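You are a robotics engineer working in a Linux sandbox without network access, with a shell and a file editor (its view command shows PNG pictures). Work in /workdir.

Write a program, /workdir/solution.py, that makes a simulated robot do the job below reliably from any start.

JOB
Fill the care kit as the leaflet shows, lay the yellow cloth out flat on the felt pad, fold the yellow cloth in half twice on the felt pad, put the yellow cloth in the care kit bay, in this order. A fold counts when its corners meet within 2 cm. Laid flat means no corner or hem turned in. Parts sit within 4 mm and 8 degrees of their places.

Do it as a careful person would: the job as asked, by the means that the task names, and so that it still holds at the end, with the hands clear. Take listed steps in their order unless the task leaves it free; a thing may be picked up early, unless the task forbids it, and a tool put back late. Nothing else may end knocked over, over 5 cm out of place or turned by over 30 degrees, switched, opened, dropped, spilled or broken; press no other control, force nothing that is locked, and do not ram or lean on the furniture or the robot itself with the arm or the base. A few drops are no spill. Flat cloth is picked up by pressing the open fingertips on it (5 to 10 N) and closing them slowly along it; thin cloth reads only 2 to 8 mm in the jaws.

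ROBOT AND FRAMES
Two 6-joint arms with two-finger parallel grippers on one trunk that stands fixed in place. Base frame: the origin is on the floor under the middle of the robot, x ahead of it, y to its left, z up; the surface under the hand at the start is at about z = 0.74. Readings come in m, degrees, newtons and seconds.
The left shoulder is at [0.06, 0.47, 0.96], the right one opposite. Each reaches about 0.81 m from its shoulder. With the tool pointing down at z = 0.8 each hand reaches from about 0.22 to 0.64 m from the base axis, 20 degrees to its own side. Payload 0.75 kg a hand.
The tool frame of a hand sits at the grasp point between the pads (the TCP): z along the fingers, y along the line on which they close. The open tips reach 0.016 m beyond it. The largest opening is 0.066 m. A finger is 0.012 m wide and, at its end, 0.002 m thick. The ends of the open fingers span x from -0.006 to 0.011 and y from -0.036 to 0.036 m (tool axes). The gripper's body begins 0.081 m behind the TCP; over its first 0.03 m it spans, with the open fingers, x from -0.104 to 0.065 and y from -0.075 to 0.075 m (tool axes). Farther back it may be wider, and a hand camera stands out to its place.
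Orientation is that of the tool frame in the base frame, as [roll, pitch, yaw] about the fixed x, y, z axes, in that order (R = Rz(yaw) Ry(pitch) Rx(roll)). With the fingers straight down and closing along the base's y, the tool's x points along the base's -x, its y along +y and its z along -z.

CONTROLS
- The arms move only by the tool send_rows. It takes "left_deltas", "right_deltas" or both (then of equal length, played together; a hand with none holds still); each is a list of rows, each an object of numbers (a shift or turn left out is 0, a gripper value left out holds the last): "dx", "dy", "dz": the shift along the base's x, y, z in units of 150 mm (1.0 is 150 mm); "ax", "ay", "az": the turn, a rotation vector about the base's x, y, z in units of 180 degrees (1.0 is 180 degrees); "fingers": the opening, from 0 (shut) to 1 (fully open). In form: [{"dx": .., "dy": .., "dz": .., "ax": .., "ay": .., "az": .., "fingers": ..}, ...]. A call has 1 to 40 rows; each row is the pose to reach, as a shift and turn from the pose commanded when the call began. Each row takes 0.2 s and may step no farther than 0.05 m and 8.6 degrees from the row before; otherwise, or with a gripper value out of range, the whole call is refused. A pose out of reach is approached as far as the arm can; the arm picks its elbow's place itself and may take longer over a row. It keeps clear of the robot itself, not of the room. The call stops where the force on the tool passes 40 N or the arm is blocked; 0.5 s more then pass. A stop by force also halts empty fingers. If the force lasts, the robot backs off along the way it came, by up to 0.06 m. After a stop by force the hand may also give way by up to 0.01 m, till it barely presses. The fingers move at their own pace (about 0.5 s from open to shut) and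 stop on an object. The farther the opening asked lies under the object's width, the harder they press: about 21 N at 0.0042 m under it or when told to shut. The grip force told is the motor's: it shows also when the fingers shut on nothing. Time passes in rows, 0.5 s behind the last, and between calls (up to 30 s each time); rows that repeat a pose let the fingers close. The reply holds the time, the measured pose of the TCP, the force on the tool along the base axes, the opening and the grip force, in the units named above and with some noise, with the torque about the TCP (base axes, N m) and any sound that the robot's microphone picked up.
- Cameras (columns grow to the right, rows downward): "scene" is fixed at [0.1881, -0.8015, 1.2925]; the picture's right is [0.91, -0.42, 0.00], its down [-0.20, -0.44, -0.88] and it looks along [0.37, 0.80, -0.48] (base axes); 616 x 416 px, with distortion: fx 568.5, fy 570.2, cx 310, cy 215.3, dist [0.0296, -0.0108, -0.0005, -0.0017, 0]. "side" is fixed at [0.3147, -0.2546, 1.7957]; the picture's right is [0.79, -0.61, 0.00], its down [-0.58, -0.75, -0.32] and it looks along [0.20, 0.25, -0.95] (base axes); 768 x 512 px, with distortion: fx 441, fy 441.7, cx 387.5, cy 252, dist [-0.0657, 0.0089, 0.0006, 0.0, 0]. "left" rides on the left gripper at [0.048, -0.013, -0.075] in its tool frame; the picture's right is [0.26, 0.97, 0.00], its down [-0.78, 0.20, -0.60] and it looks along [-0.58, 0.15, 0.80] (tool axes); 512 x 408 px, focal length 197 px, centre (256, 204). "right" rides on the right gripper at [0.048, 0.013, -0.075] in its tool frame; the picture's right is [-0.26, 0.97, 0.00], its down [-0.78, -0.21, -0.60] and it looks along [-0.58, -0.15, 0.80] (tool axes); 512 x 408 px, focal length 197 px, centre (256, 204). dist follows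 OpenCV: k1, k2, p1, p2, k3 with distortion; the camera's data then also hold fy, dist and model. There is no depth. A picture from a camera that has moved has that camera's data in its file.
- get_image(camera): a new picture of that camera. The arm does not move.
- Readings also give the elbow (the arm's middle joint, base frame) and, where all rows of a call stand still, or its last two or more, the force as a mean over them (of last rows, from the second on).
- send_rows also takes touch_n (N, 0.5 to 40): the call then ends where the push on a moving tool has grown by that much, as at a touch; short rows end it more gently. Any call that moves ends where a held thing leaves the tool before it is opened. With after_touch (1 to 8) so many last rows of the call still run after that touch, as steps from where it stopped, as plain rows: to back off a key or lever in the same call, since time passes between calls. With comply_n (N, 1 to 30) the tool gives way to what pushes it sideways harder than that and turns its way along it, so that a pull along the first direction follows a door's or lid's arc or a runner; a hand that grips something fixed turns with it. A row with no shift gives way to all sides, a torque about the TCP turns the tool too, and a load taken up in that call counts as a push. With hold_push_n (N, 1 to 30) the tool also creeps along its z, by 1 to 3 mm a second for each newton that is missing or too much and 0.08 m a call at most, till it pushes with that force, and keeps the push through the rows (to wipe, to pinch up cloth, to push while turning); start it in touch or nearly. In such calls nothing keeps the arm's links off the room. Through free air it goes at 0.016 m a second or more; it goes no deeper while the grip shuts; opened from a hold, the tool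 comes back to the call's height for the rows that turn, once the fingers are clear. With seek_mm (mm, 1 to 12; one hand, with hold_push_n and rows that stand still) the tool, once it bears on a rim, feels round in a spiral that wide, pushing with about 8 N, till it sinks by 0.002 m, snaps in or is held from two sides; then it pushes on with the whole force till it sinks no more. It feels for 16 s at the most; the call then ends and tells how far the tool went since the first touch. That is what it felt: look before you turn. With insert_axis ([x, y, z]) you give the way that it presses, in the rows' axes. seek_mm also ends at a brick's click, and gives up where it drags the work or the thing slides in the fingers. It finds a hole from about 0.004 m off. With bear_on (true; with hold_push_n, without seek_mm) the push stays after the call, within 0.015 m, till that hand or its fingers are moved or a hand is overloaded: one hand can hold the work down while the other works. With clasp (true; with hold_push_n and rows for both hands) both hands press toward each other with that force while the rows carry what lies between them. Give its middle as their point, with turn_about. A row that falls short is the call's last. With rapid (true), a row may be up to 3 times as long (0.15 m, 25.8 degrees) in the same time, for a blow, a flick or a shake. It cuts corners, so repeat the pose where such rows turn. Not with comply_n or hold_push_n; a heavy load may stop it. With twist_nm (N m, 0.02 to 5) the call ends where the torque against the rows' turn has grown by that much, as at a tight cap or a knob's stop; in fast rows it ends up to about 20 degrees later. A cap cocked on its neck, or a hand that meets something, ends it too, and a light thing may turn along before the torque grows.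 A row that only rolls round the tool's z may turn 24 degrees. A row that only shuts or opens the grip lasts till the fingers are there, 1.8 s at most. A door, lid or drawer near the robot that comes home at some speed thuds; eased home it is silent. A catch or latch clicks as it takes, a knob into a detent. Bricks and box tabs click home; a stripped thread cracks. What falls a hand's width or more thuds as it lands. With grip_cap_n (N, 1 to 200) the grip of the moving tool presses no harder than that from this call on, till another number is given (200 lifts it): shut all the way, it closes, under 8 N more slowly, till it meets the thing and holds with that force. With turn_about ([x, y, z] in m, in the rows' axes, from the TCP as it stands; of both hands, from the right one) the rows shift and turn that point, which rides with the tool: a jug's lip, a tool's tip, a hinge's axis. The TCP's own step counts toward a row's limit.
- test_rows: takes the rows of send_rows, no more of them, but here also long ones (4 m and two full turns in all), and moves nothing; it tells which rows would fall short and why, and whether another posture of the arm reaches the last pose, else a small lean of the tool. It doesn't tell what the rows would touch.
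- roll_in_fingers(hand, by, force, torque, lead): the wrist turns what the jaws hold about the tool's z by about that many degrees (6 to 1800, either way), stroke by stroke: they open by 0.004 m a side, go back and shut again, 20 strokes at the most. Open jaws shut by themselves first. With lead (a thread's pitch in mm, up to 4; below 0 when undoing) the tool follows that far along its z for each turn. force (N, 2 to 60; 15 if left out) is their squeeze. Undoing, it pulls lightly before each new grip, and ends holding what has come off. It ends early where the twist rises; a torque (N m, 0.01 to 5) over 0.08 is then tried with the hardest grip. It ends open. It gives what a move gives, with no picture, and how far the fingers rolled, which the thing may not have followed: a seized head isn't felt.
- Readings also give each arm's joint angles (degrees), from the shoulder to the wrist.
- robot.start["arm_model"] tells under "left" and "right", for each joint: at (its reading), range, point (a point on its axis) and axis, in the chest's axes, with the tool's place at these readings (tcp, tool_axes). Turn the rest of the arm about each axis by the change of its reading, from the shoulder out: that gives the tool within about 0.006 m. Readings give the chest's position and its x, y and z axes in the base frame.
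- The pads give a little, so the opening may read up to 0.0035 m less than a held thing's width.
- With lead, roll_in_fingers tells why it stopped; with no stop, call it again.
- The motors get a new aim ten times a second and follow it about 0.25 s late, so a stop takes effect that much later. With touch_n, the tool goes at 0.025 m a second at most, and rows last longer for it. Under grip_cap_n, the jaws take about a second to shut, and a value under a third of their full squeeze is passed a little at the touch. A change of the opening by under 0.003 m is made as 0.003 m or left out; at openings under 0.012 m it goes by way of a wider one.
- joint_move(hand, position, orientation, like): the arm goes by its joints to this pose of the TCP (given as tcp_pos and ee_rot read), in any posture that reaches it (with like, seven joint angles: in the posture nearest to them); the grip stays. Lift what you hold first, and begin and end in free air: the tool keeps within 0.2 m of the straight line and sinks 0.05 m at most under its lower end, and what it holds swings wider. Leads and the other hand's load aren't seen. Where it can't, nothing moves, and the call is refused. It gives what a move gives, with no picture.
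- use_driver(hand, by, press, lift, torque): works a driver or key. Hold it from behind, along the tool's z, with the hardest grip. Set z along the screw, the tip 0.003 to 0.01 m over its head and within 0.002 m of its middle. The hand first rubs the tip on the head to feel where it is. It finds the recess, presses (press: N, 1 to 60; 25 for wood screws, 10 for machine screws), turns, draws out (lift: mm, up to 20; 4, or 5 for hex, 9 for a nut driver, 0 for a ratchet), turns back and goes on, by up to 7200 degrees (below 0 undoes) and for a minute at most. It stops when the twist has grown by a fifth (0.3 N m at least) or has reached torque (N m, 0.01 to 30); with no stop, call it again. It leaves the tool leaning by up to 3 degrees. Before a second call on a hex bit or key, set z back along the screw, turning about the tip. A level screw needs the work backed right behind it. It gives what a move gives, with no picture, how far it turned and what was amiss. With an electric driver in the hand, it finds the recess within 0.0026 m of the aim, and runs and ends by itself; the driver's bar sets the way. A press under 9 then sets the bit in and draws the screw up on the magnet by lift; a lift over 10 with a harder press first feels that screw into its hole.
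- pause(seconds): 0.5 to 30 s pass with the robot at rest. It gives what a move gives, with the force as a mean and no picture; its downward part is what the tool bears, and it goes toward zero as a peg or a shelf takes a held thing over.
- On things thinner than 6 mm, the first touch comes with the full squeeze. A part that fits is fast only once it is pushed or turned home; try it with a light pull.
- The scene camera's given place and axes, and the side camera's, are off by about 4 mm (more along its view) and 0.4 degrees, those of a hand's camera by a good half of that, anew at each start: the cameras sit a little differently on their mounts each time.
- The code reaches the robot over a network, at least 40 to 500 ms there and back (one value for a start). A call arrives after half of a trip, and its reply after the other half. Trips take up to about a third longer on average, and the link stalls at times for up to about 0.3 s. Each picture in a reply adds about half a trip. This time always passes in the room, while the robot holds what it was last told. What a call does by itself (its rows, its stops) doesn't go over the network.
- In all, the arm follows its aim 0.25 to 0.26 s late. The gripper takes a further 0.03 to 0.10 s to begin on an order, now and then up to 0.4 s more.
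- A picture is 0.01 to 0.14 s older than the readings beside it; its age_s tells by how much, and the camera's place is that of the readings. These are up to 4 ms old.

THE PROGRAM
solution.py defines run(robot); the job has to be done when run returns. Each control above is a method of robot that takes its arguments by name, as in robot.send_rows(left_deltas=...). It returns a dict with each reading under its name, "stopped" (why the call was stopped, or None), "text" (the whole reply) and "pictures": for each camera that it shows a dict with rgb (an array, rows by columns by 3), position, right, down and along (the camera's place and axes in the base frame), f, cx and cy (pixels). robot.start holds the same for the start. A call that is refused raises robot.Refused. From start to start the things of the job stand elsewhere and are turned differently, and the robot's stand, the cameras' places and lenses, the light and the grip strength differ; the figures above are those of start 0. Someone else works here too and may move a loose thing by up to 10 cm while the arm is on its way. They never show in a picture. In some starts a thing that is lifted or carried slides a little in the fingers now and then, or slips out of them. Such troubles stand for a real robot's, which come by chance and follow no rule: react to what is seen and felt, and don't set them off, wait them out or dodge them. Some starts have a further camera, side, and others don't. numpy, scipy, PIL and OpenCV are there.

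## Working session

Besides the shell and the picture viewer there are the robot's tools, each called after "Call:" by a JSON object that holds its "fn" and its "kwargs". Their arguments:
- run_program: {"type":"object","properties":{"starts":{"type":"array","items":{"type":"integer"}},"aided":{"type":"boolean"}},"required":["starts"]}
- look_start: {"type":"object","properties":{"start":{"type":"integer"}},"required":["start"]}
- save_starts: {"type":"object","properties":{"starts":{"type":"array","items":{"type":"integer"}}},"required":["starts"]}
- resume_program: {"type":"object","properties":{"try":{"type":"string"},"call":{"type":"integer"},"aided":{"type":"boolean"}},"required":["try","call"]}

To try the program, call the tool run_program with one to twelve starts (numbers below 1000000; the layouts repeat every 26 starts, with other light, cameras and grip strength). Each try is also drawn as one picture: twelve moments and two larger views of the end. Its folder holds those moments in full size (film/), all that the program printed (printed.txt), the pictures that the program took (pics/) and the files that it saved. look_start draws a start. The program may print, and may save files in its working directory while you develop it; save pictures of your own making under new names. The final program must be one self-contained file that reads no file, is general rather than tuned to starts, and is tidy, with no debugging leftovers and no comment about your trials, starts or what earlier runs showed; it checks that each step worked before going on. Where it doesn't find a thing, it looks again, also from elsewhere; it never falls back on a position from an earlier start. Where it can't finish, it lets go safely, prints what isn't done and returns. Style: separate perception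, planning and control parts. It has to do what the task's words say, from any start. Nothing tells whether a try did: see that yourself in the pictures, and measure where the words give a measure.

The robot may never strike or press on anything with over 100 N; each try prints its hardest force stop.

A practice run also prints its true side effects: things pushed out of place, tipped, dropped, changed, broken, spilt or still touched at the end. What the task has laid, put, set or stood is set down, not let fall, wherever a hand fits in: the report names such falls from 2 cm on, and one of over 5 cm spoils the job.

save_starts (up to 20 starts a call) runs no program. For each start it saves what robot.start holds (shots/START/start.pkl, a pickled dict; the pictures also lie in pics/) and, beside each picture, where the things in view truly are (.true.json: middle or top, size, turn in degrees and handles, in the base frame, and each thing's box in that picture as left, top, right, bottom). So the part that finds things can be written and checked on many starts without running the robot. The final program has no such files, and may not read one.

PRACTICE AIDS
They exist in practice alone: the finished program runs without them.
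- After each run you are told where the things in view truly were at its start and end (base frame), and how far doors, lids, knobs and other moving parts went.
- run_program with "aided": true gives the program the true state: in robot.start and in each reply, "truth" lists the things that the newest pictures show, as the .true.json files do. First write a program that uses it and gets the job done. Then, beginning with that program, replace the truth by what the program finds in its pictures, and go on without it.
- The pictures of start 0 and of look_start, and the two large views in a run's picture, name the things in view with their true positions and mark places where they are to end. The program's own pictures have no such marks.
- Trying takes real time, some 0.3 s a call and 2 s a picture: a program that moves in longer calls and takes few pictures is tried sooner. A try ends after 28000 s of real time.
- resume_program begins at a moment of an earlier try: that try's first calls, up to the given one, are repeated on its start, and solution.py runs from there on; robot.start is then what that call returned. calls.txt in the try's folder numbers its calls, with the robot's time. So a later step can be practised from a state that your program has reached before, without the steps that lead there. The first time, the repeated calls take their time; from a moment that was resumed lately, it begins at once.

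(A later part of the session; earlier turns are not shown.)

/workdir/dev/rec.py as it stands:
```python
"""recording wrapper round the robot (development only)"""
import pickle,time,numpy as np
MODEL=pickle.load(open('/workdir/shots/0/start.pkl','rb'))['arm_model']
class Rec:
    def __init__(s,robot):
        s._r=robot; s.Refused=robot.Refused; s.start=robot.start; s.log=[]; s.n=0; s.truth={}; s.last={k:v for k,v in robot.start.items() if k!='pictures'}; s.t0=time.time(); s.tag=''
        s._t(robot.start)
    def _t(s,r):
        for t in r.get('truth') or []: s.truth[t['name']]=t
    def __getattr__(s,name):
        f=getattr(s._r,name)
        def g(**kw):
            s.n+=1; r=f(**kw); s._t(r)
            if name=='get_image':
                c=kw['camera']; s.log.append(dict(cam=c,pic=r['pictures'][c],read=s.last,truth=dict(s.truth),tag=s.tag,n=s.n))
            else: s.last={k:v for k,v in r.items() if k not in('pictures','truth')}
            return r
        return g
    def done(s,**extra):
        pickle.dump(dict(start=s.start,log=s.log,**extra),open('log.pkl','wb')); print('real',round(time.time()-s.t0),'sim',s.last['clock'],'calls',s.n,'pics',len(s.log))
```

View /workdir/view/a.png

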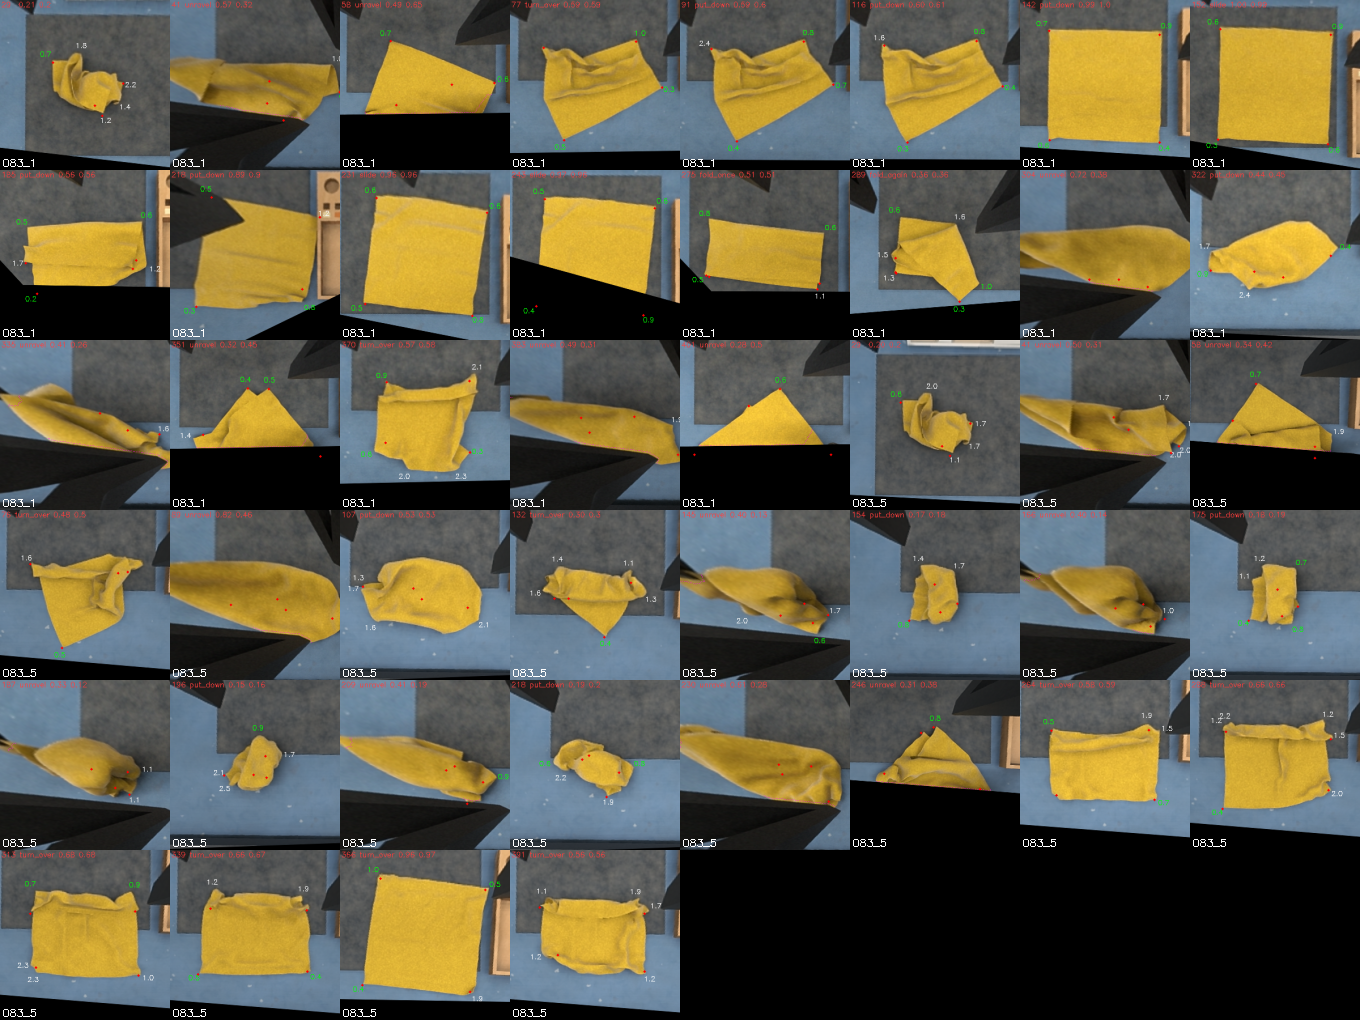

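```bash
cd /workdir/dev; wc -l src/*.py; cat src/d_zcloth.py src/e_zcloth.py
```

```text
   193 src/a_geometry.py
   295 src/b_models.py
   602 src/c_perception.py
   171 src/c_sight.py
   203 src/d_planning.py
   225 src/d_zcloth.py
   143 src/e_control.py
   163 src/e_zcloth.py
   157 src/f_job.py
   186 src/g_cloth.py
  2338 total


# ======================================================================================
# Planning: postures for hands that work on the cloth, and lanes to lay it down in
# ======================================================================================

INSET = 0.033       # how far along its two hems a corner is held
PINCH_GAP = 0.036
BITE = 0.025        # how far inside its crease the folded cloth is held


def nip(tip, inward, dip=0.0):
    """The pose of a pinched spot of the cloth. Its x points into the cloth, and dips by an angle."""
    return Pose(rot_z(inward) @ rot_y(dip), np.array(tip, float))


def tip_of(pose):
    return pose.apply(TIPS)


def tip_options(kin, tip, R, costs, things, near=None):
    """The best postures that bring the fingertips to a point in one of many rotations, and their costs."""
    postures, span = kin.postures(R, tip - R @ TIPS)
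    postures = postures[:, 0]
    costs = costs + (np.maximum(0, span - 0.58) / 0.012) ** 2 + (postures[:, 3] / (60 * DEG)) ** 2
    costs += (np.maximum(0, 25 * DEG - postures[:, 4]) / (10 * DEG)) ** 2 + (postures[:, 5] / (110 * DEG)) ** 4
    if near is not None:
        costs += (((postures - near)[:, 3:] / (50 * DEG)) ** 2).sum(1)
    usable = np.flatnonzero(kin.within_limits(postures) & (span < 0.598) & (postures[:, 4] > 6 * DEG))
    best = usable[np.argsort(costs[usable])[:300]]
    _, joints, R, tcp = kin.chain(postures[best])
    body = room(BODY_POINTS @ R.swapaxes(-1, -2) + tcp[:, None], things).min(1)
    forearm = room(np.linspace(joints[:, 2], joints[:, 3], 8, axis=1), things).min(1) - FOREARM_RADIUS
    space = np.minimum(body, forearm)
    costs = costs[best] + (np.maximum(0, 0.02 - space) / 0.006) ** 2
    return postures[best][space > 0.005], costs[space > 0.005]


def pinch_options(kin, spot, things):
    """Postures to pinch or press a spot in: the jaws close level and about across its x."""
    skew, lean, back = np.array(list(itertools.product(range(-45, 46, 5), range(-40, 56, 2), (0, 180)))).T
    R = tool_rotation(spot.yaw + (skew + back) * DEG, lean * DEG)
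    return tip_options(kin, spot.p, R, (skew / 14) ** 2 + (lean / 25) ** 2 + back / 120, things)


def scoop_options(kin, spot, things, tilt):
    """Postures to scoop up an edge in: the jaws close along the spot's x, the inner finger raised by a tilt."""
    side, lean = np.array(list(itertools.product((-90, 90), range(-40, 56, 2)))).T
    R = rot_exp(-tilt * spot.R[:, 1]) @ tool_rotation(spot.yaw + side * DEG, lean * DEG)
    return tip_options(kin, spot.p, R, (lean / 25) ** 2, things)


def carry_options(kin, spot, grip, things, near):
    """Postures to hold a spot in. The lower it is, the closer the hand keeps to the rotation that it asks for."""
    turn, out, aside = np.array(list(itertools.product(range(-60, 61, 12), range(-36, 100, 4), range(-40, 41, 10)))).T * DEG
    outward = unit((spot.p - kin.shoulder) * [1, 1, 0])
    R = rot_exp(out[:, None] * np.cross(outward, UP) + aside[:, None] * outward) @ rot_z(turn) @ spot.R @ grip
    slack = np.interp(spot.p[2] - FELT, [0.02, 0.12], [12 * DEG, 30 * DEG])
    return tip_options(kin, spot.p, R, (turn ** 2 + out ** 2 + aside ** 2) / slack ** 2, things, near)


def gripper_balls(kin, postures):
    _, _, R, tcp = kin.chain(postures)
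    return BALLS[:, :3] @ R.swapaxes(-1, -2) + tcp[:, None]


def side_by_side(options):
    """From each arm's postures and costs, the cheapest choice that keeps the grippers apart: (cost, postures)."""
    if not all(len(costs) for _, costs in options.values()):
        return np.inf, None
    if len(options) == 1:
        (arm, (postures, costs)), = options.items()
        return costs.min(), {arm: postures[np.argmin(costs)]}
    one, other = (gripper_balls(arm.kin, postures) for arm, (postures, _) in options.items())
    apart = np.min([cdist(one[:, i], other[:, j]) - BALLS[i, 3] - BALLS[j, 3]
                    for i, j in itertools.product(range(len(BALLS)), repeat=2)], axis=0)
    costs = np.add.outer(*[costs for _, costs in options.values()]) + (np.maximum(0, 0.03 - apart) / 0.008) ** 2
    costs[apart < 0.008] = np.inf
    choice = np.unravel_index(np.argmin(costs), costs.shape)
    return costs[choice], {arm: postures[i] for (arm, (postures, _)), i in zip(options.items(), choice)}


def tip_line(ways, pace):
    """For arms that move in step from one posture to another: the postures that keep the tips on straight lines."""
    ends = {arm: [arm.kin.forward(posture) @ Pose(np.eye(3), TIPS) for posture in way] for arm, way in ways.items()}
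    steps = {arm: start.step_to(end) for arm, (start, end) in ends.items()}
    count = int(max(max(np.linalg.norm(step[3:]) / pace, np.linalg.norm(step[:3]) / (6 * DEG)) for step in steps.values())) + 1
    lines = {}
    for arm, step in steps.items():
        poses = [ends[arm][0].nudged(step * share) for share in np.arange(1, count + 1) / count]
        lines[arm] = [arm.kin.postures(pose.R, pose.apply(-TIPS))[0][0] for pose in poses]
    return lines


def overreach(kin, tips):
    """How far fingertips lie outside of what an arm reaches with ease."""
    distance = np.linalg.norm((tips - kin.shoulder)[..., :2], axis=-1)
    farthest = np.interp(tips[..., 2] - FELT, [0, 0.05, 0.11, 0.2], [0.70, 0.745, 0.775, 0.79])
    return np.maximum(0, np.maximum(distance - farthest, 0.18 - distance))


@dataclass
class Lay:
    """A way to lay the cloth down, in the frame of a lane.

    The hands pass in step through `path`, as x and height. `hands` gives each one's y, and the direction
    in which the cloth will run from it. The cloth comes to lie within the corners `area`, and
    `corners` tells which hand is to pinch it next, and where."""

    path: list
    hands: dict
    area: list
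    corners: dict = field(default_factory=dict)

    def stops(self, lane, arms):
        return [{arm: lane @ nip([x, self.hands[arm.hand][0], height], self.hands[arm.hand][1] * DEG)
                 for arm in arms if arm.hand in self.hands} for x, height in self.path]

    def lane(self, scene, arms, wish, turns=range(-20, 21, 5)):
        """The lane nearest to a wished one in which the arms reach and the cloth has room."""
        offsets = np.arange(-0.26, 0.13, 0.01)
        ways = np.array(list(itertools.product(offsets, offsets, np.array(turns) * DEG)))
        R, p = rot_z(ways[:, 2]) @ wish.R, wish.p + ways * [1, 1, 0]

        def placed(points):
            return np.array(points, float) @ R.swapaxes(-1, -2) + p[:, None]

        costs = ((ways / [0.06, 0.06, 8 * DEG]) ** 2).sum(1)
        for arm in arms:
            if arm.hand in self.hands:
                tips = placed([[x, self.hands[arm.hand][0], height] for x, height in self.path])
                costs += (overreach(arm.kin, tips).max(1) / 0.002) ** 2
            if arm.hand in self.corners:
                corner = placed([[*self.corners[arm.hand], 0]])[:, 0]
                costs += ((overreach(arm.kin, corner + [0.02, 0, 0])) / 0.005) ** 2
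                costs += (np.maximum(0, 0.04 - scene.from_pad_edge(corner)) / 0.012) ** 2
        area = np.c_[self.area, np.zeros(len(self.area))]
        area = placed(np.linspace(area, np.roll(area, 1, 0), 6, endpoint=False).reshape(-1, 3))
        from_tray = (np.abs(scene.things["tray"].pose.local(area)[..., :2]) - TRAY.solids[0].half).max(-1).min(1)
        costs += (np.maximum(0, 0.025 - from_tray) / 0.008) ** 2
        for thing in scene.others("pad", "tray"):
            costs += (np.maximum(0, 0.025 - thing.distance(area + UP * 0.03).min(1)) / 0.003) ** 2
        costs += (np.maximum(0, scene.table_edge + 0.015 - area[..., 0].min(1)) / 0.008) ** 2
        best = np.argmin(costs)
        LOG("lane", p[best].round(3), round(bearing(R[best][:, 0]) / DEG), round(costs[best], 1))
        return Pose(R[best], scene.ground(p[best]))


def _square(near, far, width=CLOTH_SIDE):
    return [(near, 0), (far, 0), (far, width), (near, width)]


_BY_CORNERS = {"right": (INSET - 0.002, 45), "left": (CLOTH_SIDE - INSET + 0.002, -45)}
_NEAR_CORNERS = {"right": (INSET, INSET), "left": (INSET, CLOTH_SIDE - INSET)}
# From a hem near a corner: the farthest corner trails, and comes to lie at the origin.
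TRAIL = Lay([(-0.04, 0.40), (-0.04, 0.35), (0.03, 0.30), (0.26, 0.11)], {"left": (0, 180)},
            [(-0.04, 0), (0.22, -0.07), (0.22, 0.07)], {"right": (0.03, 0)})
# From two neighbouring corners: the other two land open, toward the robot.
OUTWARD = Lay([(-0.075, 0.29), (-0.075, 0.25), (-0.01, 0.215), (0.13, 0.09), (0.13, 0.015)],
              {"right": (INSET, 135), "left": (CLOTH_SIDE - INSET, -135)}, _square(-0.01, 0.18), _NEAR_CORNERS)
FLAT = Lay([(0.335, 0.29), (0.335, 0.25), (0.265, 0.215), (0.08, 0.035), (INSET, 0.007)], _BY_CORNERS, _square(0, 0.31))
HALF = Lay([(-0.05, 0.29), (-0.05, 0.25), (0.02, 0.215), (0.135, 0.085), (0.12, 0.10), (0.055, 0.045)], _BY_CORNERS,
           _square(0, 0.15), _NEAR_CORNERS)


def triangle(span):
    """From two points that far apart, one of them a corner: a third corner points away from the robot."""
    return Lay([(0.27, 0.27), (0.27, 0.22), (0.20, 0.18), (0.04, 0.035), (0, 0.012)], {"right": (0, 60), "left": (span, -60)},
               [(0, -0.03), (0.22, 0.15), (0, span + 0.04)], {"left": (0.19, 0.15)})


def near_corners(cloth, right_arm, left_arm):
    """Two corners, one for each arm, that lie a side apart with the cloth beyond them; or None."""
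    corners = cloth.corners + [cloth.tip(heading_vector(turn * DEG)) for turn in (-135, 135)]
    pairs = []
    for right, left in itertools.permutations(corners, 2):
        across = left.point - right.point
        onward = unit(np.cross(across, UP))
        if (0.84 < np.linalg.norm(across) / CLOTH_SIDE < 1.05 and across[1] > 0.15
                and ((cloth.outline - right.point) @ onward).min() > -0.035
                and max(overreach(right_arm.kin, right.point + 0.03 * right.inward), overreach(left_arm.kin, left.point)) < 0.015):
            pairs.append({right_arm: right, left_arm: left})
    return min(pairs, key=lambda pair: sum(min(corner.flaw, 5) for corner in pair.values()), default=None)


def first_pinch(cloth, arm, things, attempt):
    """Where to take up a heap: at best a hem near a corner that lies open, else any corner or edge. Later attempts vary."""
    options = [(3 + min(corner.flaw, 3), corner) for corner in cloth.corners]
    options += [(7, cloth.tip(heading_vector(turn * DEG))) for turn in range(0, 360, 45)]
    for corner in cloth.corners:
        for edge, other, length in zip(corner.edges, corner.edges[::-1], corner.lengths):
            along = min(length - 0.027, 0.06)
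            if corner.flaw < 1.2 and along > 0.03:
                hem = Corner.straight(corner.point + edge * along, unit(other - edge * (other @ edge)))
                options.append((corner.flaw + (0.06 - along) / 0.03, hem))
    costs = [cost + RANDOM.uniform(0, attempt - 1)
             + min(pinch_options(arm.kin, nip(corner.point + 0.03 * corner.inward, bearing(corner.inward)), things)[1], default=np.inf) / 8
             for cost, corner in options]
    return options[np.argmin(costs)][1]


def arch(strip, scene, share=0.36):
    """Where to scoop up the right end of a strip, and the stops that turn it over onto the left end."""
    near, far, far_goal, near_goal = (corner.point for corner in strip.quadrangle())
    way = unit(near_goal - near)
    start = scene.ground(near + share * (far - near) + way * 0.02)
    end = scene.ground(near_goal + unit(far_goal - near_goal) * share * np.linalg.norm(far - near) - way * 0.021)
    path = [(0.01, 0.025, 0), (0.12, 0.07, 0), (0.3, 0.11, 0), (0.5, 0.125, 0), (0.7, 0.11, 10), (0.88, 0.07, 20), (1, 0.035, 25), (1, 0.012, 5)]
    return nip(start, bearing(way)), [nip(start + (end - start) * done + UP * height, bearing(way), dip * DEG) for done, height, dip in path]


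def drag(start, bay, right_arm, left_arm, things):
    """The arm that draws the folded cloth on from a spot by its crease, and its stops.

    Where neither arm reaches both ends, the left one brings it to the side of the tray."""
    def spots(path):
        path = [nip(start.p + UP * 0.02, start.yaw)] + [bay @ nip([0, y, z], 90 * DEG) for y, z in path if y < bay.local(start.p)[1] - 0.01]
        return path + [path[-1].raised(-0.012)]

    into_bay = spots([(0.14, 0.035), (0.10, 0.045), (0.02, 0.04), (-0.042, 0.025)])
    if overreach(left_arm.kin, into_bay[-1].p) < 0.022:
        return left_arm, into_bay
    if len(scoop_options(right_arm.kin, start, things, 3 * DEG)[0]):
        return right_arm, into_bay
    return left_arm, spots([(TRAY.solids[0].half[1] + 0.042 + BITE, 0.018)])


# ======================================================================================
# Control: hands that pinch the cloth, carry it and slide it
# ======================================================================================


class Pinches:
    """The hands that hold the cloth, each with its rotation relative to the cloth at its pinch."""

    def __init__(self, scene, travel):
        self.scene, self.travel, self.grips = scene, travel, {}

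    @property
    def obstacles(self):
        return self.scene.others("pad")

    def choose(self, options):
        """A posture for each arm from its options, clear of a hand that holds the cloth already."""
        holding = {arm: (arm.posture[None], np.zeros(1)) for arm in self.grips}
        cost, postures = side_by_side(holding | options)
        if not np.isfinite(cost):
            raise Mishap("the cloth is out of reach")
        LOG("  choose", round(cost, 1), [(postures[arm] / DEG).round().tolist() for arm in options])
        return {arm: postures[arm] for arm in options}

    def hover(self, arm, tool, posture, gap):
        """Goes over a pose of the tool, and tells what is seen from there."""
        over = arm.kin.inverse(tool.raised(0.07), posture, reach=0.604)
        if over is None:
            raise Mishap("the cloth is out of reach")
        arm.grip(gap)
        self.travel(arm, over)
        return Cloth([self.scene.look(arm)], self.scene)

    @staticmethod
    def press(arm, tool, push):
        arm.glide(tool.raised(0.02), tool.raised(0.005), pace=0.02)
        arm.settle(tool.raised(0.005), TIPS, 0.0012, 1)
        arm.glide(tool, pace=0.01, push=-UP * push)

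    @staticmethod
    def sweep(arm, start, end, gap, push):
        """Works the fingers slowly to an opening, pressed down, while the tool goes from one pose to another."""
        first, last = (arm.kin.inverse(pose, arm.posture, reach=0.6045, margin=DEG) for pose in (start, end))
        if first is None or last is None:
            raise Mishap("the cloth is out of reach")
        before, force = arm.gap, (unit(end.p - start.p) * [1, 1, 0] * 0.8 - UP) * push
        for _ in range(4):
            gaps = np.r_[np.linspace(arm.gap, gap, int(abs(gap - arm.gap) / 0.005) + 2)[1:], gap]
            postures = first + (last - first) * ((gaps - before) / (gap - before))[:, None]
            with suppress(Interrupted):
                return perform({arm: [arm.lead(posture, np.sign(last - first), force) for posture in postures]}, list(gaps))

    def pinch(self, corners, push=5):
        """Pinches corners, a finger on each side of the line that halves them.

        The hand goes inward as it shuts, so that the fingers don't pull on the hems."""
        def depths(corner):
            deepest = INSET * np.sqrt(2)
            return (deepest - PINCH_GAP / 2, deepest) if corner.angle < 130 * DEG else (0.022, 0.022)

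        def spot(corner):
            return nip(self.scene.ground(corner.point + corner.inward * depths(corner)[1]), bearing(corner.inward))

        postures = self.choose({arm: pinch_options(arm.kin, spot(corner), self.obstacles) for arm, corner in corners.items()})
        for arm, corner in corners.items():
            shut, travel = arm.kin.forward(postures[arm]), corner.inward * np.ptp(depths(corner))
            seen = self.hover(arm, shut.shifted(-travel), postures[arm], PINCH_GAP)
            closer = seen.corner_near(corner.point, 0.022) if corner.angle < np.pi else None
            LOG("  hover", closer and ((closer.point - corner.point) * 1000).round(1), closer and round(closer.flaw, 1), "true", TRUE(corner.point), closer and TRUE(closer.point))
            if closer and closer.flaw < max(1, corner.flaw):
                shut = shut.shifted((closer.point - corner.point) * [1, 1, 0])
            elif not seen.covers(tip_of(shut), 0.006):
                raise Mishap("the corner is no longer where it was")
            self.press(arm, shut.shifted(-travel), push)
            self.sweep(arm, shut.shifted(-travel), shut, 0, push)
            self.grips[arm] = spot(corner).R.T @ shut.R
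            LOG("  pinch", arm.hand, ((tip_of(arm.pose) - tip_of(shut)) * 1000).round(1), "gap", arm.gap)
            self.check(arm)
        self.carry([self.now(0.025)])

    def scoop(self, arm, cloth, spot, tilt, gap=0.04, push=4):
        """The inner finger holds the cloth down at a spot, and the outer one sweeps the edge up against it."""
        wide = spot.shifted((UP * np.sin(tilt) - spot.R[:, 0]) * gap / 2)
        farther = max(spot, wide, key=lambda end: np.linalg.norm(end.p - arm.kin.shoulder))
        posture = self.choose({arm: scoop_options(arm.kin, farther, self.obstacles, tilt)})[arm]
        shut, tool = (arm.kin.forward(posture).shifted(end.p - farther.p) for end in (spot, wide))
        if not self.hover(arm, tool, posture, gap).agrees(cloth):
            raise Mishap("the cloth is no longer where it was")
        self.press(arm, tool, push)
        LOG("  pressed", ((tip_of(arm.pose) - wide.p) * 1000).round(1))
        self.sweep(arm, tool, shut, 0, push)
        self.grips[arm] = spot.R.T @ shut.R
        LOG("  scoop", arm.hand, ((tip_of(arm.pose) - spot.p) * 1000).round(1), "gap", arm.gap)
        self.check(arm)

    def slide(self, arm, cloth, start, end, push=3):
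        """Draws the cloth along under the open fingertips."""
        spots = [nip(self.scene.ground(point), bearing(end - start)) for point in (start, end)]
        farther = max(spots, key=lambda spot: np.linalg.norm(spot.p - arm.kin.shoulder))
        posture = self.choose({arm: pinch_options(arm.kin, farther, self.obstacles)})[arm]
        first, last = (arm.kin.forward(posture).shifted(spot.p - farther.p) for spot in spots)
        if not self.hover(arm, first, posture, OPENING).agrees(cloth):
            raise Mishap("the cloth is no longer where it was")
        self.press(arm, first, push)
        arm.glide(last, pace=0.012, push=-UP * push)
        arm.glide(arm.pose.raised(0.01), arm.pose.raised(0.06))

    def now(self, rise=0.0):
        """The stop at which the hands are, or one above it."""
        return {arm: Pose(arm.pose.R @ grip.T, tip_of(arm.pose) + UP * rise) for arm, grip in self.grips.items()}

    @staticmethod
    def check(*arms):
        if any(arm.gap < 0.0006 for arm in arms):
            raise Mishap("the cloth is not in the fingers")

    def move(self, stops, pace):
        """Passes through stops, each a spot by arm. It goes on where the cloth only stirs in the fingers."""
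        course, holding = [{arm: arm.posture for arm in stops[0]}], {arm: 0.0006 < arm.gap < 0.015 for arm in stops[0]}
        for stop in stops:
            cost, postures = side_by_side({arm: carry_options(arm.kin, spot, self.grips[arm], self.obstacles, course[-1][arm])
                                           for arm, spot in stop.items()})
            if not np.isfinite(cost):
                LOG("  no way", {arm.hand: spot.p.round(3) for arm, spot in stop.items()})
                raise Mishap("the cloth can't be carried there")
            course.append(postures)
        lines = [tip_line({arm: (a[arm], b[arm]) for arm in a}, pace) for a, b in zip(course, course[1:])]
        ways = {arm: np.array([posture for line in lines for posture in line[arm]]) for arm in stops[0]}
        for tries_left in (2, 1, 0):
            try:
                return perform({arm: arm.script(way) for arm, way in ways.items()})
            except Interrupted as stop:
                LOG("  stop", stop, [arm.gap for arm in ways])
                if not tries_left or "left the tool" not in str(stop):
                    raise
                self.check(*[arm for arm in ways if holding[arm]])
                done = np.argmin(sum(np.abs(way - arm.posture).sum(1) for arm, way in ways.items()))
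                ways = {arm: way[done:] for arm, way in ways.items()}

    def carry(self, stops, pace=0.025):
        self.move(stops, pace)
        self.check(*self.grips)

    def release(self, *arms, gap=PINCH_GAP + 0.006, push=3, outward=1):
        """Presses the pinches down and draws them out smooth as the fingers open; then lifts the hands."""
        for arm in arms:
            spot = self.now()[arm]
            down = arm.pose.shifted(self.scene.ground(spot.p) - spot.p)
            with suppress(Mishap):
                if push:
                    arm.glide(down, pace=0.01, push=-UP * push)
                    self.sweep(arm, down, down.shifted(-outward * heading_vector(spot.yaw) * gap / 2), gap, push)
            if arm.gap < gap / 2:
                arm.grip(gap)
        self.move([{arm: self.now(rise)[arm] for arm in arms} for rise in (0.012, 0.08)], 0.025)
        for arm in arms:
            del self.grips[arm]


def TRUE(point):
    pass
```

```bash
cd /workdir/dev; cat src/g_cloth.py; cat cz.py
```

```text
# ======================================================================================
# The job: the cloth
# ======================================================================================


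class ClothWork:
    """Looks at the cloth, takes the one step that its state asks for, and looks again.

    `stage` is the last state that was seen on the pad: None, or the number of folds."""

    def __init__(self, job):
        self.job, self.scene = job, job.scene
        self.left, self.right = self.arms = job.arms
        self.hands = Pinches(job.scene, job.travel)
        self.around, self.stage, self.unravelled = None, None, 0

    @property
    def pad(self):
        pose = self.scene.things["pad"].pose
        return upright(*pose.p[:2], FELT, wrap(pose.yaw, np.pi))

    @property
    def bay(self):
        pose = self.scene.things["tray"].pose @ upright(*BAY.centre, BAY.bottom)
        return upright(*pose.p, wrap(pose.yaw, np.pi / 2))

    def on_pad(self, x=0.0, y=0.0, yaw=0.0):
        """A pose relative to where the near right corner of the flat cloth is to lie."""
        return self.pad @ upright(*(np.array([0.014 + x, 0.016 + y]) - PAD.solids[0].half), 0, yaw)

    def view(self, arm, target, distance):
        """A view from above, square to the table, with the other hand blanked out."""
        other = self.job.other(arm)
        turn = -15 - bearing(target - arm.kin.shoulder) / DEG if arm is self.left else 0
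        view = self.job.look_at(arm, target, distance, turn, -5, alone=other not in self.hands.grips)
        view.hide_arm(other)
        return view

    def look(self, around, distance=0.5):
        """The cloth, from as many views as it takes to see all of it."""
        views, places = [], [around, self.pad.p, self.pad.p - [0.22, 0, 0], self.bay.p]
        while places and len(views) < 5:
            place = places.pop(0)
            arm = self.right if place[1] < -0.03 and not self.hands.grips else self.left
            views.append(self.view(arm, place, distance))
            cloth = Cloth(views, self.scene)
            if cloth.found and (not cloth.cut.any() or self.hands.grips or len(views) == 5):
                SHOW(cloth, views)
                return cloth
            if cloth.found:
                places.insert(0, cloth.outline[cloth.cut].mean(0))
        raise Mishap("the cloth is not found")

    def step(self):
        """Tells whether the cloth lies folded in the bay, and otherwise brings it a step nearer to that."""
        if self.around is None:
            self.around = self.pad.p
            self.scene.table_edge = table_edge(self.view(self.left, self.pad.p - [0.25, 0, 0], 0.4))
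        cloth = self.look(self.around, 0.5 if self.stage is None else 0.36)
        self.around, folds = cloth.middle, cloth.folds()
        if folds is None or (folds > 0 and (self.stage is None or folds > self.stage + 1)):
            self.stage = None
            self.open_up(cloth)
        elif folds != self.stage and cloth.beyond(self.pad, PAD.solids[0].half) > -0.002:
            self.slide(cloth, self.on_pad(*(cloth.box()[1] / 2 + 0.004)))
        elif folds == 2 and cloth.beyond(self.bay, BAY.half) < 0.003:
            return True
        else:
            self.stage = folds
            (self.fold_once, self.fold_again, self.stow)[folds](cloth)
        return False

    def lay(self, lay, wish, **options):
        """Lifts the cloth and lays it down in the lane nearest to a wished one."""
        lane = lay.lane(self.scene, self.arms, wish, **options)
        stops = lay.stops(lane, self.arms)
        self.around = lane.apply([*np.mean(lay.area, axis=0), 0])
        self.hands.carry(stops[:1], pace=0.035)
        self.job.link.call("pause", seconds=1.0)
        self.hands.carry(stops[1:])
        return lane

    def put_down(self):
        """Lowers whatever the hands still hold onto the table, and lets go of it."""
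        if self.hands.grips:
            stop = self.hands.now()
            for arm, spot in stop.items():
                spot.p = self.scene.ground(spot.p) + UP * 0.02
                while overreach(arm.kin, spot.p) > 0 and spot.p[0] > self.scene.table_edge + 0.04:
                    spot.p[0] -= 0.01
            self.hands.move([stop], 0.025)
            self.hands.release(*stop)

    def slide(self, cloth, goal):
        """One stroke that draws the cloth toward a pose of its middle, by the edge that leads."""
        box, sides = cloth.box()
        way = unit(goal.R.T @ (goal.p - box.p) * [1, 1, 0])
        handle = way / np.max(np.abs(way[:2]) / (sides / 2 - 0.025))
        handle = handle - way * 0.035 * np.abs(np.sin(2 * bearing(way)))
        start, end = box.apply(handle), goal.apply(handle)
        stroke = unit((end - start) * [1, 1, 0]) * min(np.linalg.norm((end - start)[:2]) + 0.008, 0.12)
        LOG("  slide", start.round(3), end.round(3), round(box.yaw / DEG))
        self.hands.slide(self.left, cloth, start, start + stroke)
        self.around = cloth.middle + stroke

    # ---- laying it out

    def open_up(self, cloth):
        if pair := near_corners(cloth, self.right, self.left):
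            self.hands.pinch(pair)
            if max(corner.flaw for corner in pair.values()) < 1.3:
                self.lay(FLAT, self.on_pad())
                self.hands.release(*self.arms)
            else:
                self.turn_over()
        else:
            self.unravelled += 1
            self.unravel(first_pinch(cloth, self.left, self.hands.obstacles, self.unravelled))

    def unravel(self, first):
        """From any edge to the corner that hangs lowest, and on to its neighbour; then the other two corners lie open."""
        self.hands.pinch({self.left: first})
        lane = self.lay(TRAIL, self.on_pad(-0.07, 0.03, 80 * DEG))
        trailing = Cloth([view := self.view(self.right, lane.p, 0.27)], self.scene)
        SHOW(trailing, [view])
        if not trailing.found:
            raise Mishap("no corner trails")
        corner = trailing.tip(-lane.R[:, 0])
        LOG("  trails", lane.local(corner.point).round(3))
        self.hands.pinch({self.right: corner})
        lane = self.lay(triangle(np.clip(0.285 - lane.local(corner.point)[0], 0.2, 0.29)), self.on_pad(-0.08, 0.02))
        self.hands.release(self.left)
        self.hands.pinch({self.left: self.look(lane.apply([0.15, 0.18, 0]), 0.36).tip(lane.R[:, 0])})
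        self.turn_over()

    def turn_over(self):
        self.lay(OUTWARD, self.on_pad(-0.07, 0.02))
        self.hands.release(*self.arms, push=0)

    # ---- folding it

    def fold_once(self, cloth):
        """Lifts the near corners, lays half of the cloth down again, and brings them down on the other two."""
        right, _, _, left = cloth.quadrangle()
        short = overreach(self.right.kin, right.point + right.inward * INSET * np.sqrt(2))
        if short > 0.015:
            return self.slide(cloth, cloth.box()[0].shifted(-unit([1, 0.5, 0]) * (1.4 * short + 0.01)))
        self.hands.pinch({self.right: right, self.left: left})
        lane, stop = self.lay(HALF, self.on_pad(0.02, 0.01)), {}
        for arm, guess, lengths in ((self.right, lane, (0.055, 0.1)), (self.left, lane @ upright(0, CLOTH_SIDE, 0, -90 * DEG), (0.1, 0.055))):
            below = Cloth([self.scene.look(arm)], self.scene)
            corner = below.hems_meet(guess, lengths) if below.found else None
            if corner is None:
                raise Mishap("the lower corners are not made out")
            LOG("  below", guess.local(corner).round(3), TRUE(corner))
            stop[arm] = Pose(guess.R, self.scene.ground(corner)) @ nip([INSET, INSET, 0.008], 45 * DEG)
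        self.hands.carry([stop], pace=0.015)
        self.hands.release(*self.arms)

    def fold_again(self, cloth):
        """Scoops up the right end of the strip, and turns it over onto the left end."""
        start, stops = arch(cloth, self.scene)
        self.hands.scoop(self.left, cloth, start, 1.3 * DEG)
        self.hands.carry([{self.left: stop} for stop in stops])
        self.hands.release(self.left, gap=0.03, outward=-1)
        self.around = (cloth.middle + stops[-1].p) / 2

    # ---- stowing it

    def stow(self, cloth):
        """Scoops up the last crease, and draws the folded cloth after it toward the bay and over its rim."""
        near, far = (corner.point for corner in cloth.quadrangle()[:2])
        inward = unit(np.cross(UP, far - near))
        start = nip(self.scene.ground((near + far) / 2 + inward * BITE), bearing(inward))
        arm, stops = drag(start, self.bay, self.right, self.left, self.hands.obstacles)
        LOG("  stow", arm.hand, [self.bay.local(stop.p).round(3).tolist() for stop in stops])
        self.hands.scoop(arm, cloth, start, 3 * DEG, gap=2 * BITE)
        self.hands.carry([{arm: stop} for stop in stops], pace=0.015)
        self.hands.release(arm, gap=0.03, push=2)
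        self.around = stops[-1].apply([CLOTH_SIDE / 4 - BITE, 0, 0])


def SHOW(cloth, views):
    pass
"""cloth pipeline helpers (development only)"""
import sys; sys.path.insert(0,'/workdir/dev')
import lib
from lib import *
from rec import *
import traceback,ck
STATE={}
def truth():
    r=STATE['r']; t=r.truth.get('yellow cloth')
    return t
def corners(): return np.array(truth()['own_corners'])
def SHOW(c,views,size=300,half=.21):
    r=STATE['r']; v=views[-1]
    m=c.middle if c.found else v.on_level(np.array([256,115.]),FELT)
    g=np.stack(np.meshgrid(np.linspace(m[1]+half,m[1]-half,size),np.linspace(m[0]+half,m[0]-half,size)),-1)[...,::-1]; g=np.dstack([g,np.full((size,size),FELT)])
    im=np.clip(sample(v.rgb,v.project(g))*.85,0,255).astype(np.uint8).copy()
    px=lambda p:tuple(np.round([(m[1]+half-p[1])/2/half*(size-1),(m[0]+half-p[0])/2/half*(size-1)]).astype(int).tolist())
    if c.found:
        for p in c.outline[c.cut][::4]: cv2.circle(im,px(p),0,(255,0,255),-1)
        for k in c.corners:
            if k.flaw<2.5: cv2.putText(im,f'{k.flaw:.1f}',px(k.point-k.inward*.02+[-.005,.015,0]),0,.4,(0,255,0) if k.flaw<1 else (255,255,255),1)
    t=truth()
    if t:
        for k in corners(): cv2.circle(im,px(k),2,(255,0,0),-1)
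    cv2.putText(im,f"{r.n} {r.tag} {c.area/.0784:.2f} {t and t['lies_open']}",(2,12),0,.42,(255,60,60),1)
    cv2.imwrite(f'show_{r.n:04d}.png',im[...,::-1])
lib.SHOW=SHOW
def TRUE(p):
    if not truth(): return None
    d=p-corners(); d=d[np.argmin(np.linalg.norm(d,axis=1))]; return (d*1000).round().astype(int).tolist()
lib.TRUE=TRUE
def wrapped(cls,name):
    f=getattr(cls,name)
    def g(s,*a,**k):
        r=STATE['r']; r.tag=name; lib.LOG(f'[{r.n}] t={r.last["clock"]:.0f} {name}'); return f(s,*a,**k)
    setattr(cls,name,g)
for n in 'unravel turn_over shake_out slide fold_once fold_again put_down stow drag'.split():
    if hasattr(ClothWork,n): wrapped(ClothWork,n)
def main(body,run=None,n=None):
    def run_(robot):
        r=STATE['r']=Rec(robot)
        if run: J=ck.load(r,run,n)
        else: J=Job(r)
        if not hasattr(J,'W'): J.W=ClothWork(J)
        try: body(J,J.W,r)
        except Exception: print(traceback.format_exc()[-500:])
        ck.save(J,r); r.done()
    return run_
def quick_survey(J):
    tray = J.find_landmark("tray", J.right, [(0.53, -0.08), (0.5, 0.1), (0.55, -0.3)])
    for view in ((0.28, 60, 0), (0.30, -50, 20), (0.33, 0, 40)): J.look_at(J.right, tray, *view)
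    for view in ((0.32, 0, 15), (0.30, -40, 35)): J.look_at(J.left, tray, *view)
    pad = J.find_landmark("pad", J.left, [(0.55, tray[1] + 0.32), (0.55, 0.4), (0.5, 0.15)])
    views=[J.look_at(J.left, pad, *view) for view in ((0.30, 60, 0), (0.30, -60, 10), (0.33, 20, 30))]
    J.scene.find("leaflet", views)
def spread(groups=None):
    K=corners(); D=cdist(K,K); return np.sort(D[np.triu_indices(4,1)]*1000).round().astype(int).tolist()
def rel():
    K=corners(); return ((K-K[0])*1000).round().astype(int).tolist(), round(float(K[0,2]),3), spread()
lib.REL=lambda: truth() and (truth()["lies_open"],*rel()[::2])
def close(J,W,r,tag,at,d=.2):
    r.tag=tag; W.view(J.left,np.array(at),d)
def cloth_loop(J,W,r,steps=16):
    for k in range(steps):
        try:
            if W.step(): LOG('DONE',r.last['clock'],rel()); return
        except Mishap as e: LOG('MISHAP',e); W.put_down()
        ck.save(J,r,quiet=True)
```

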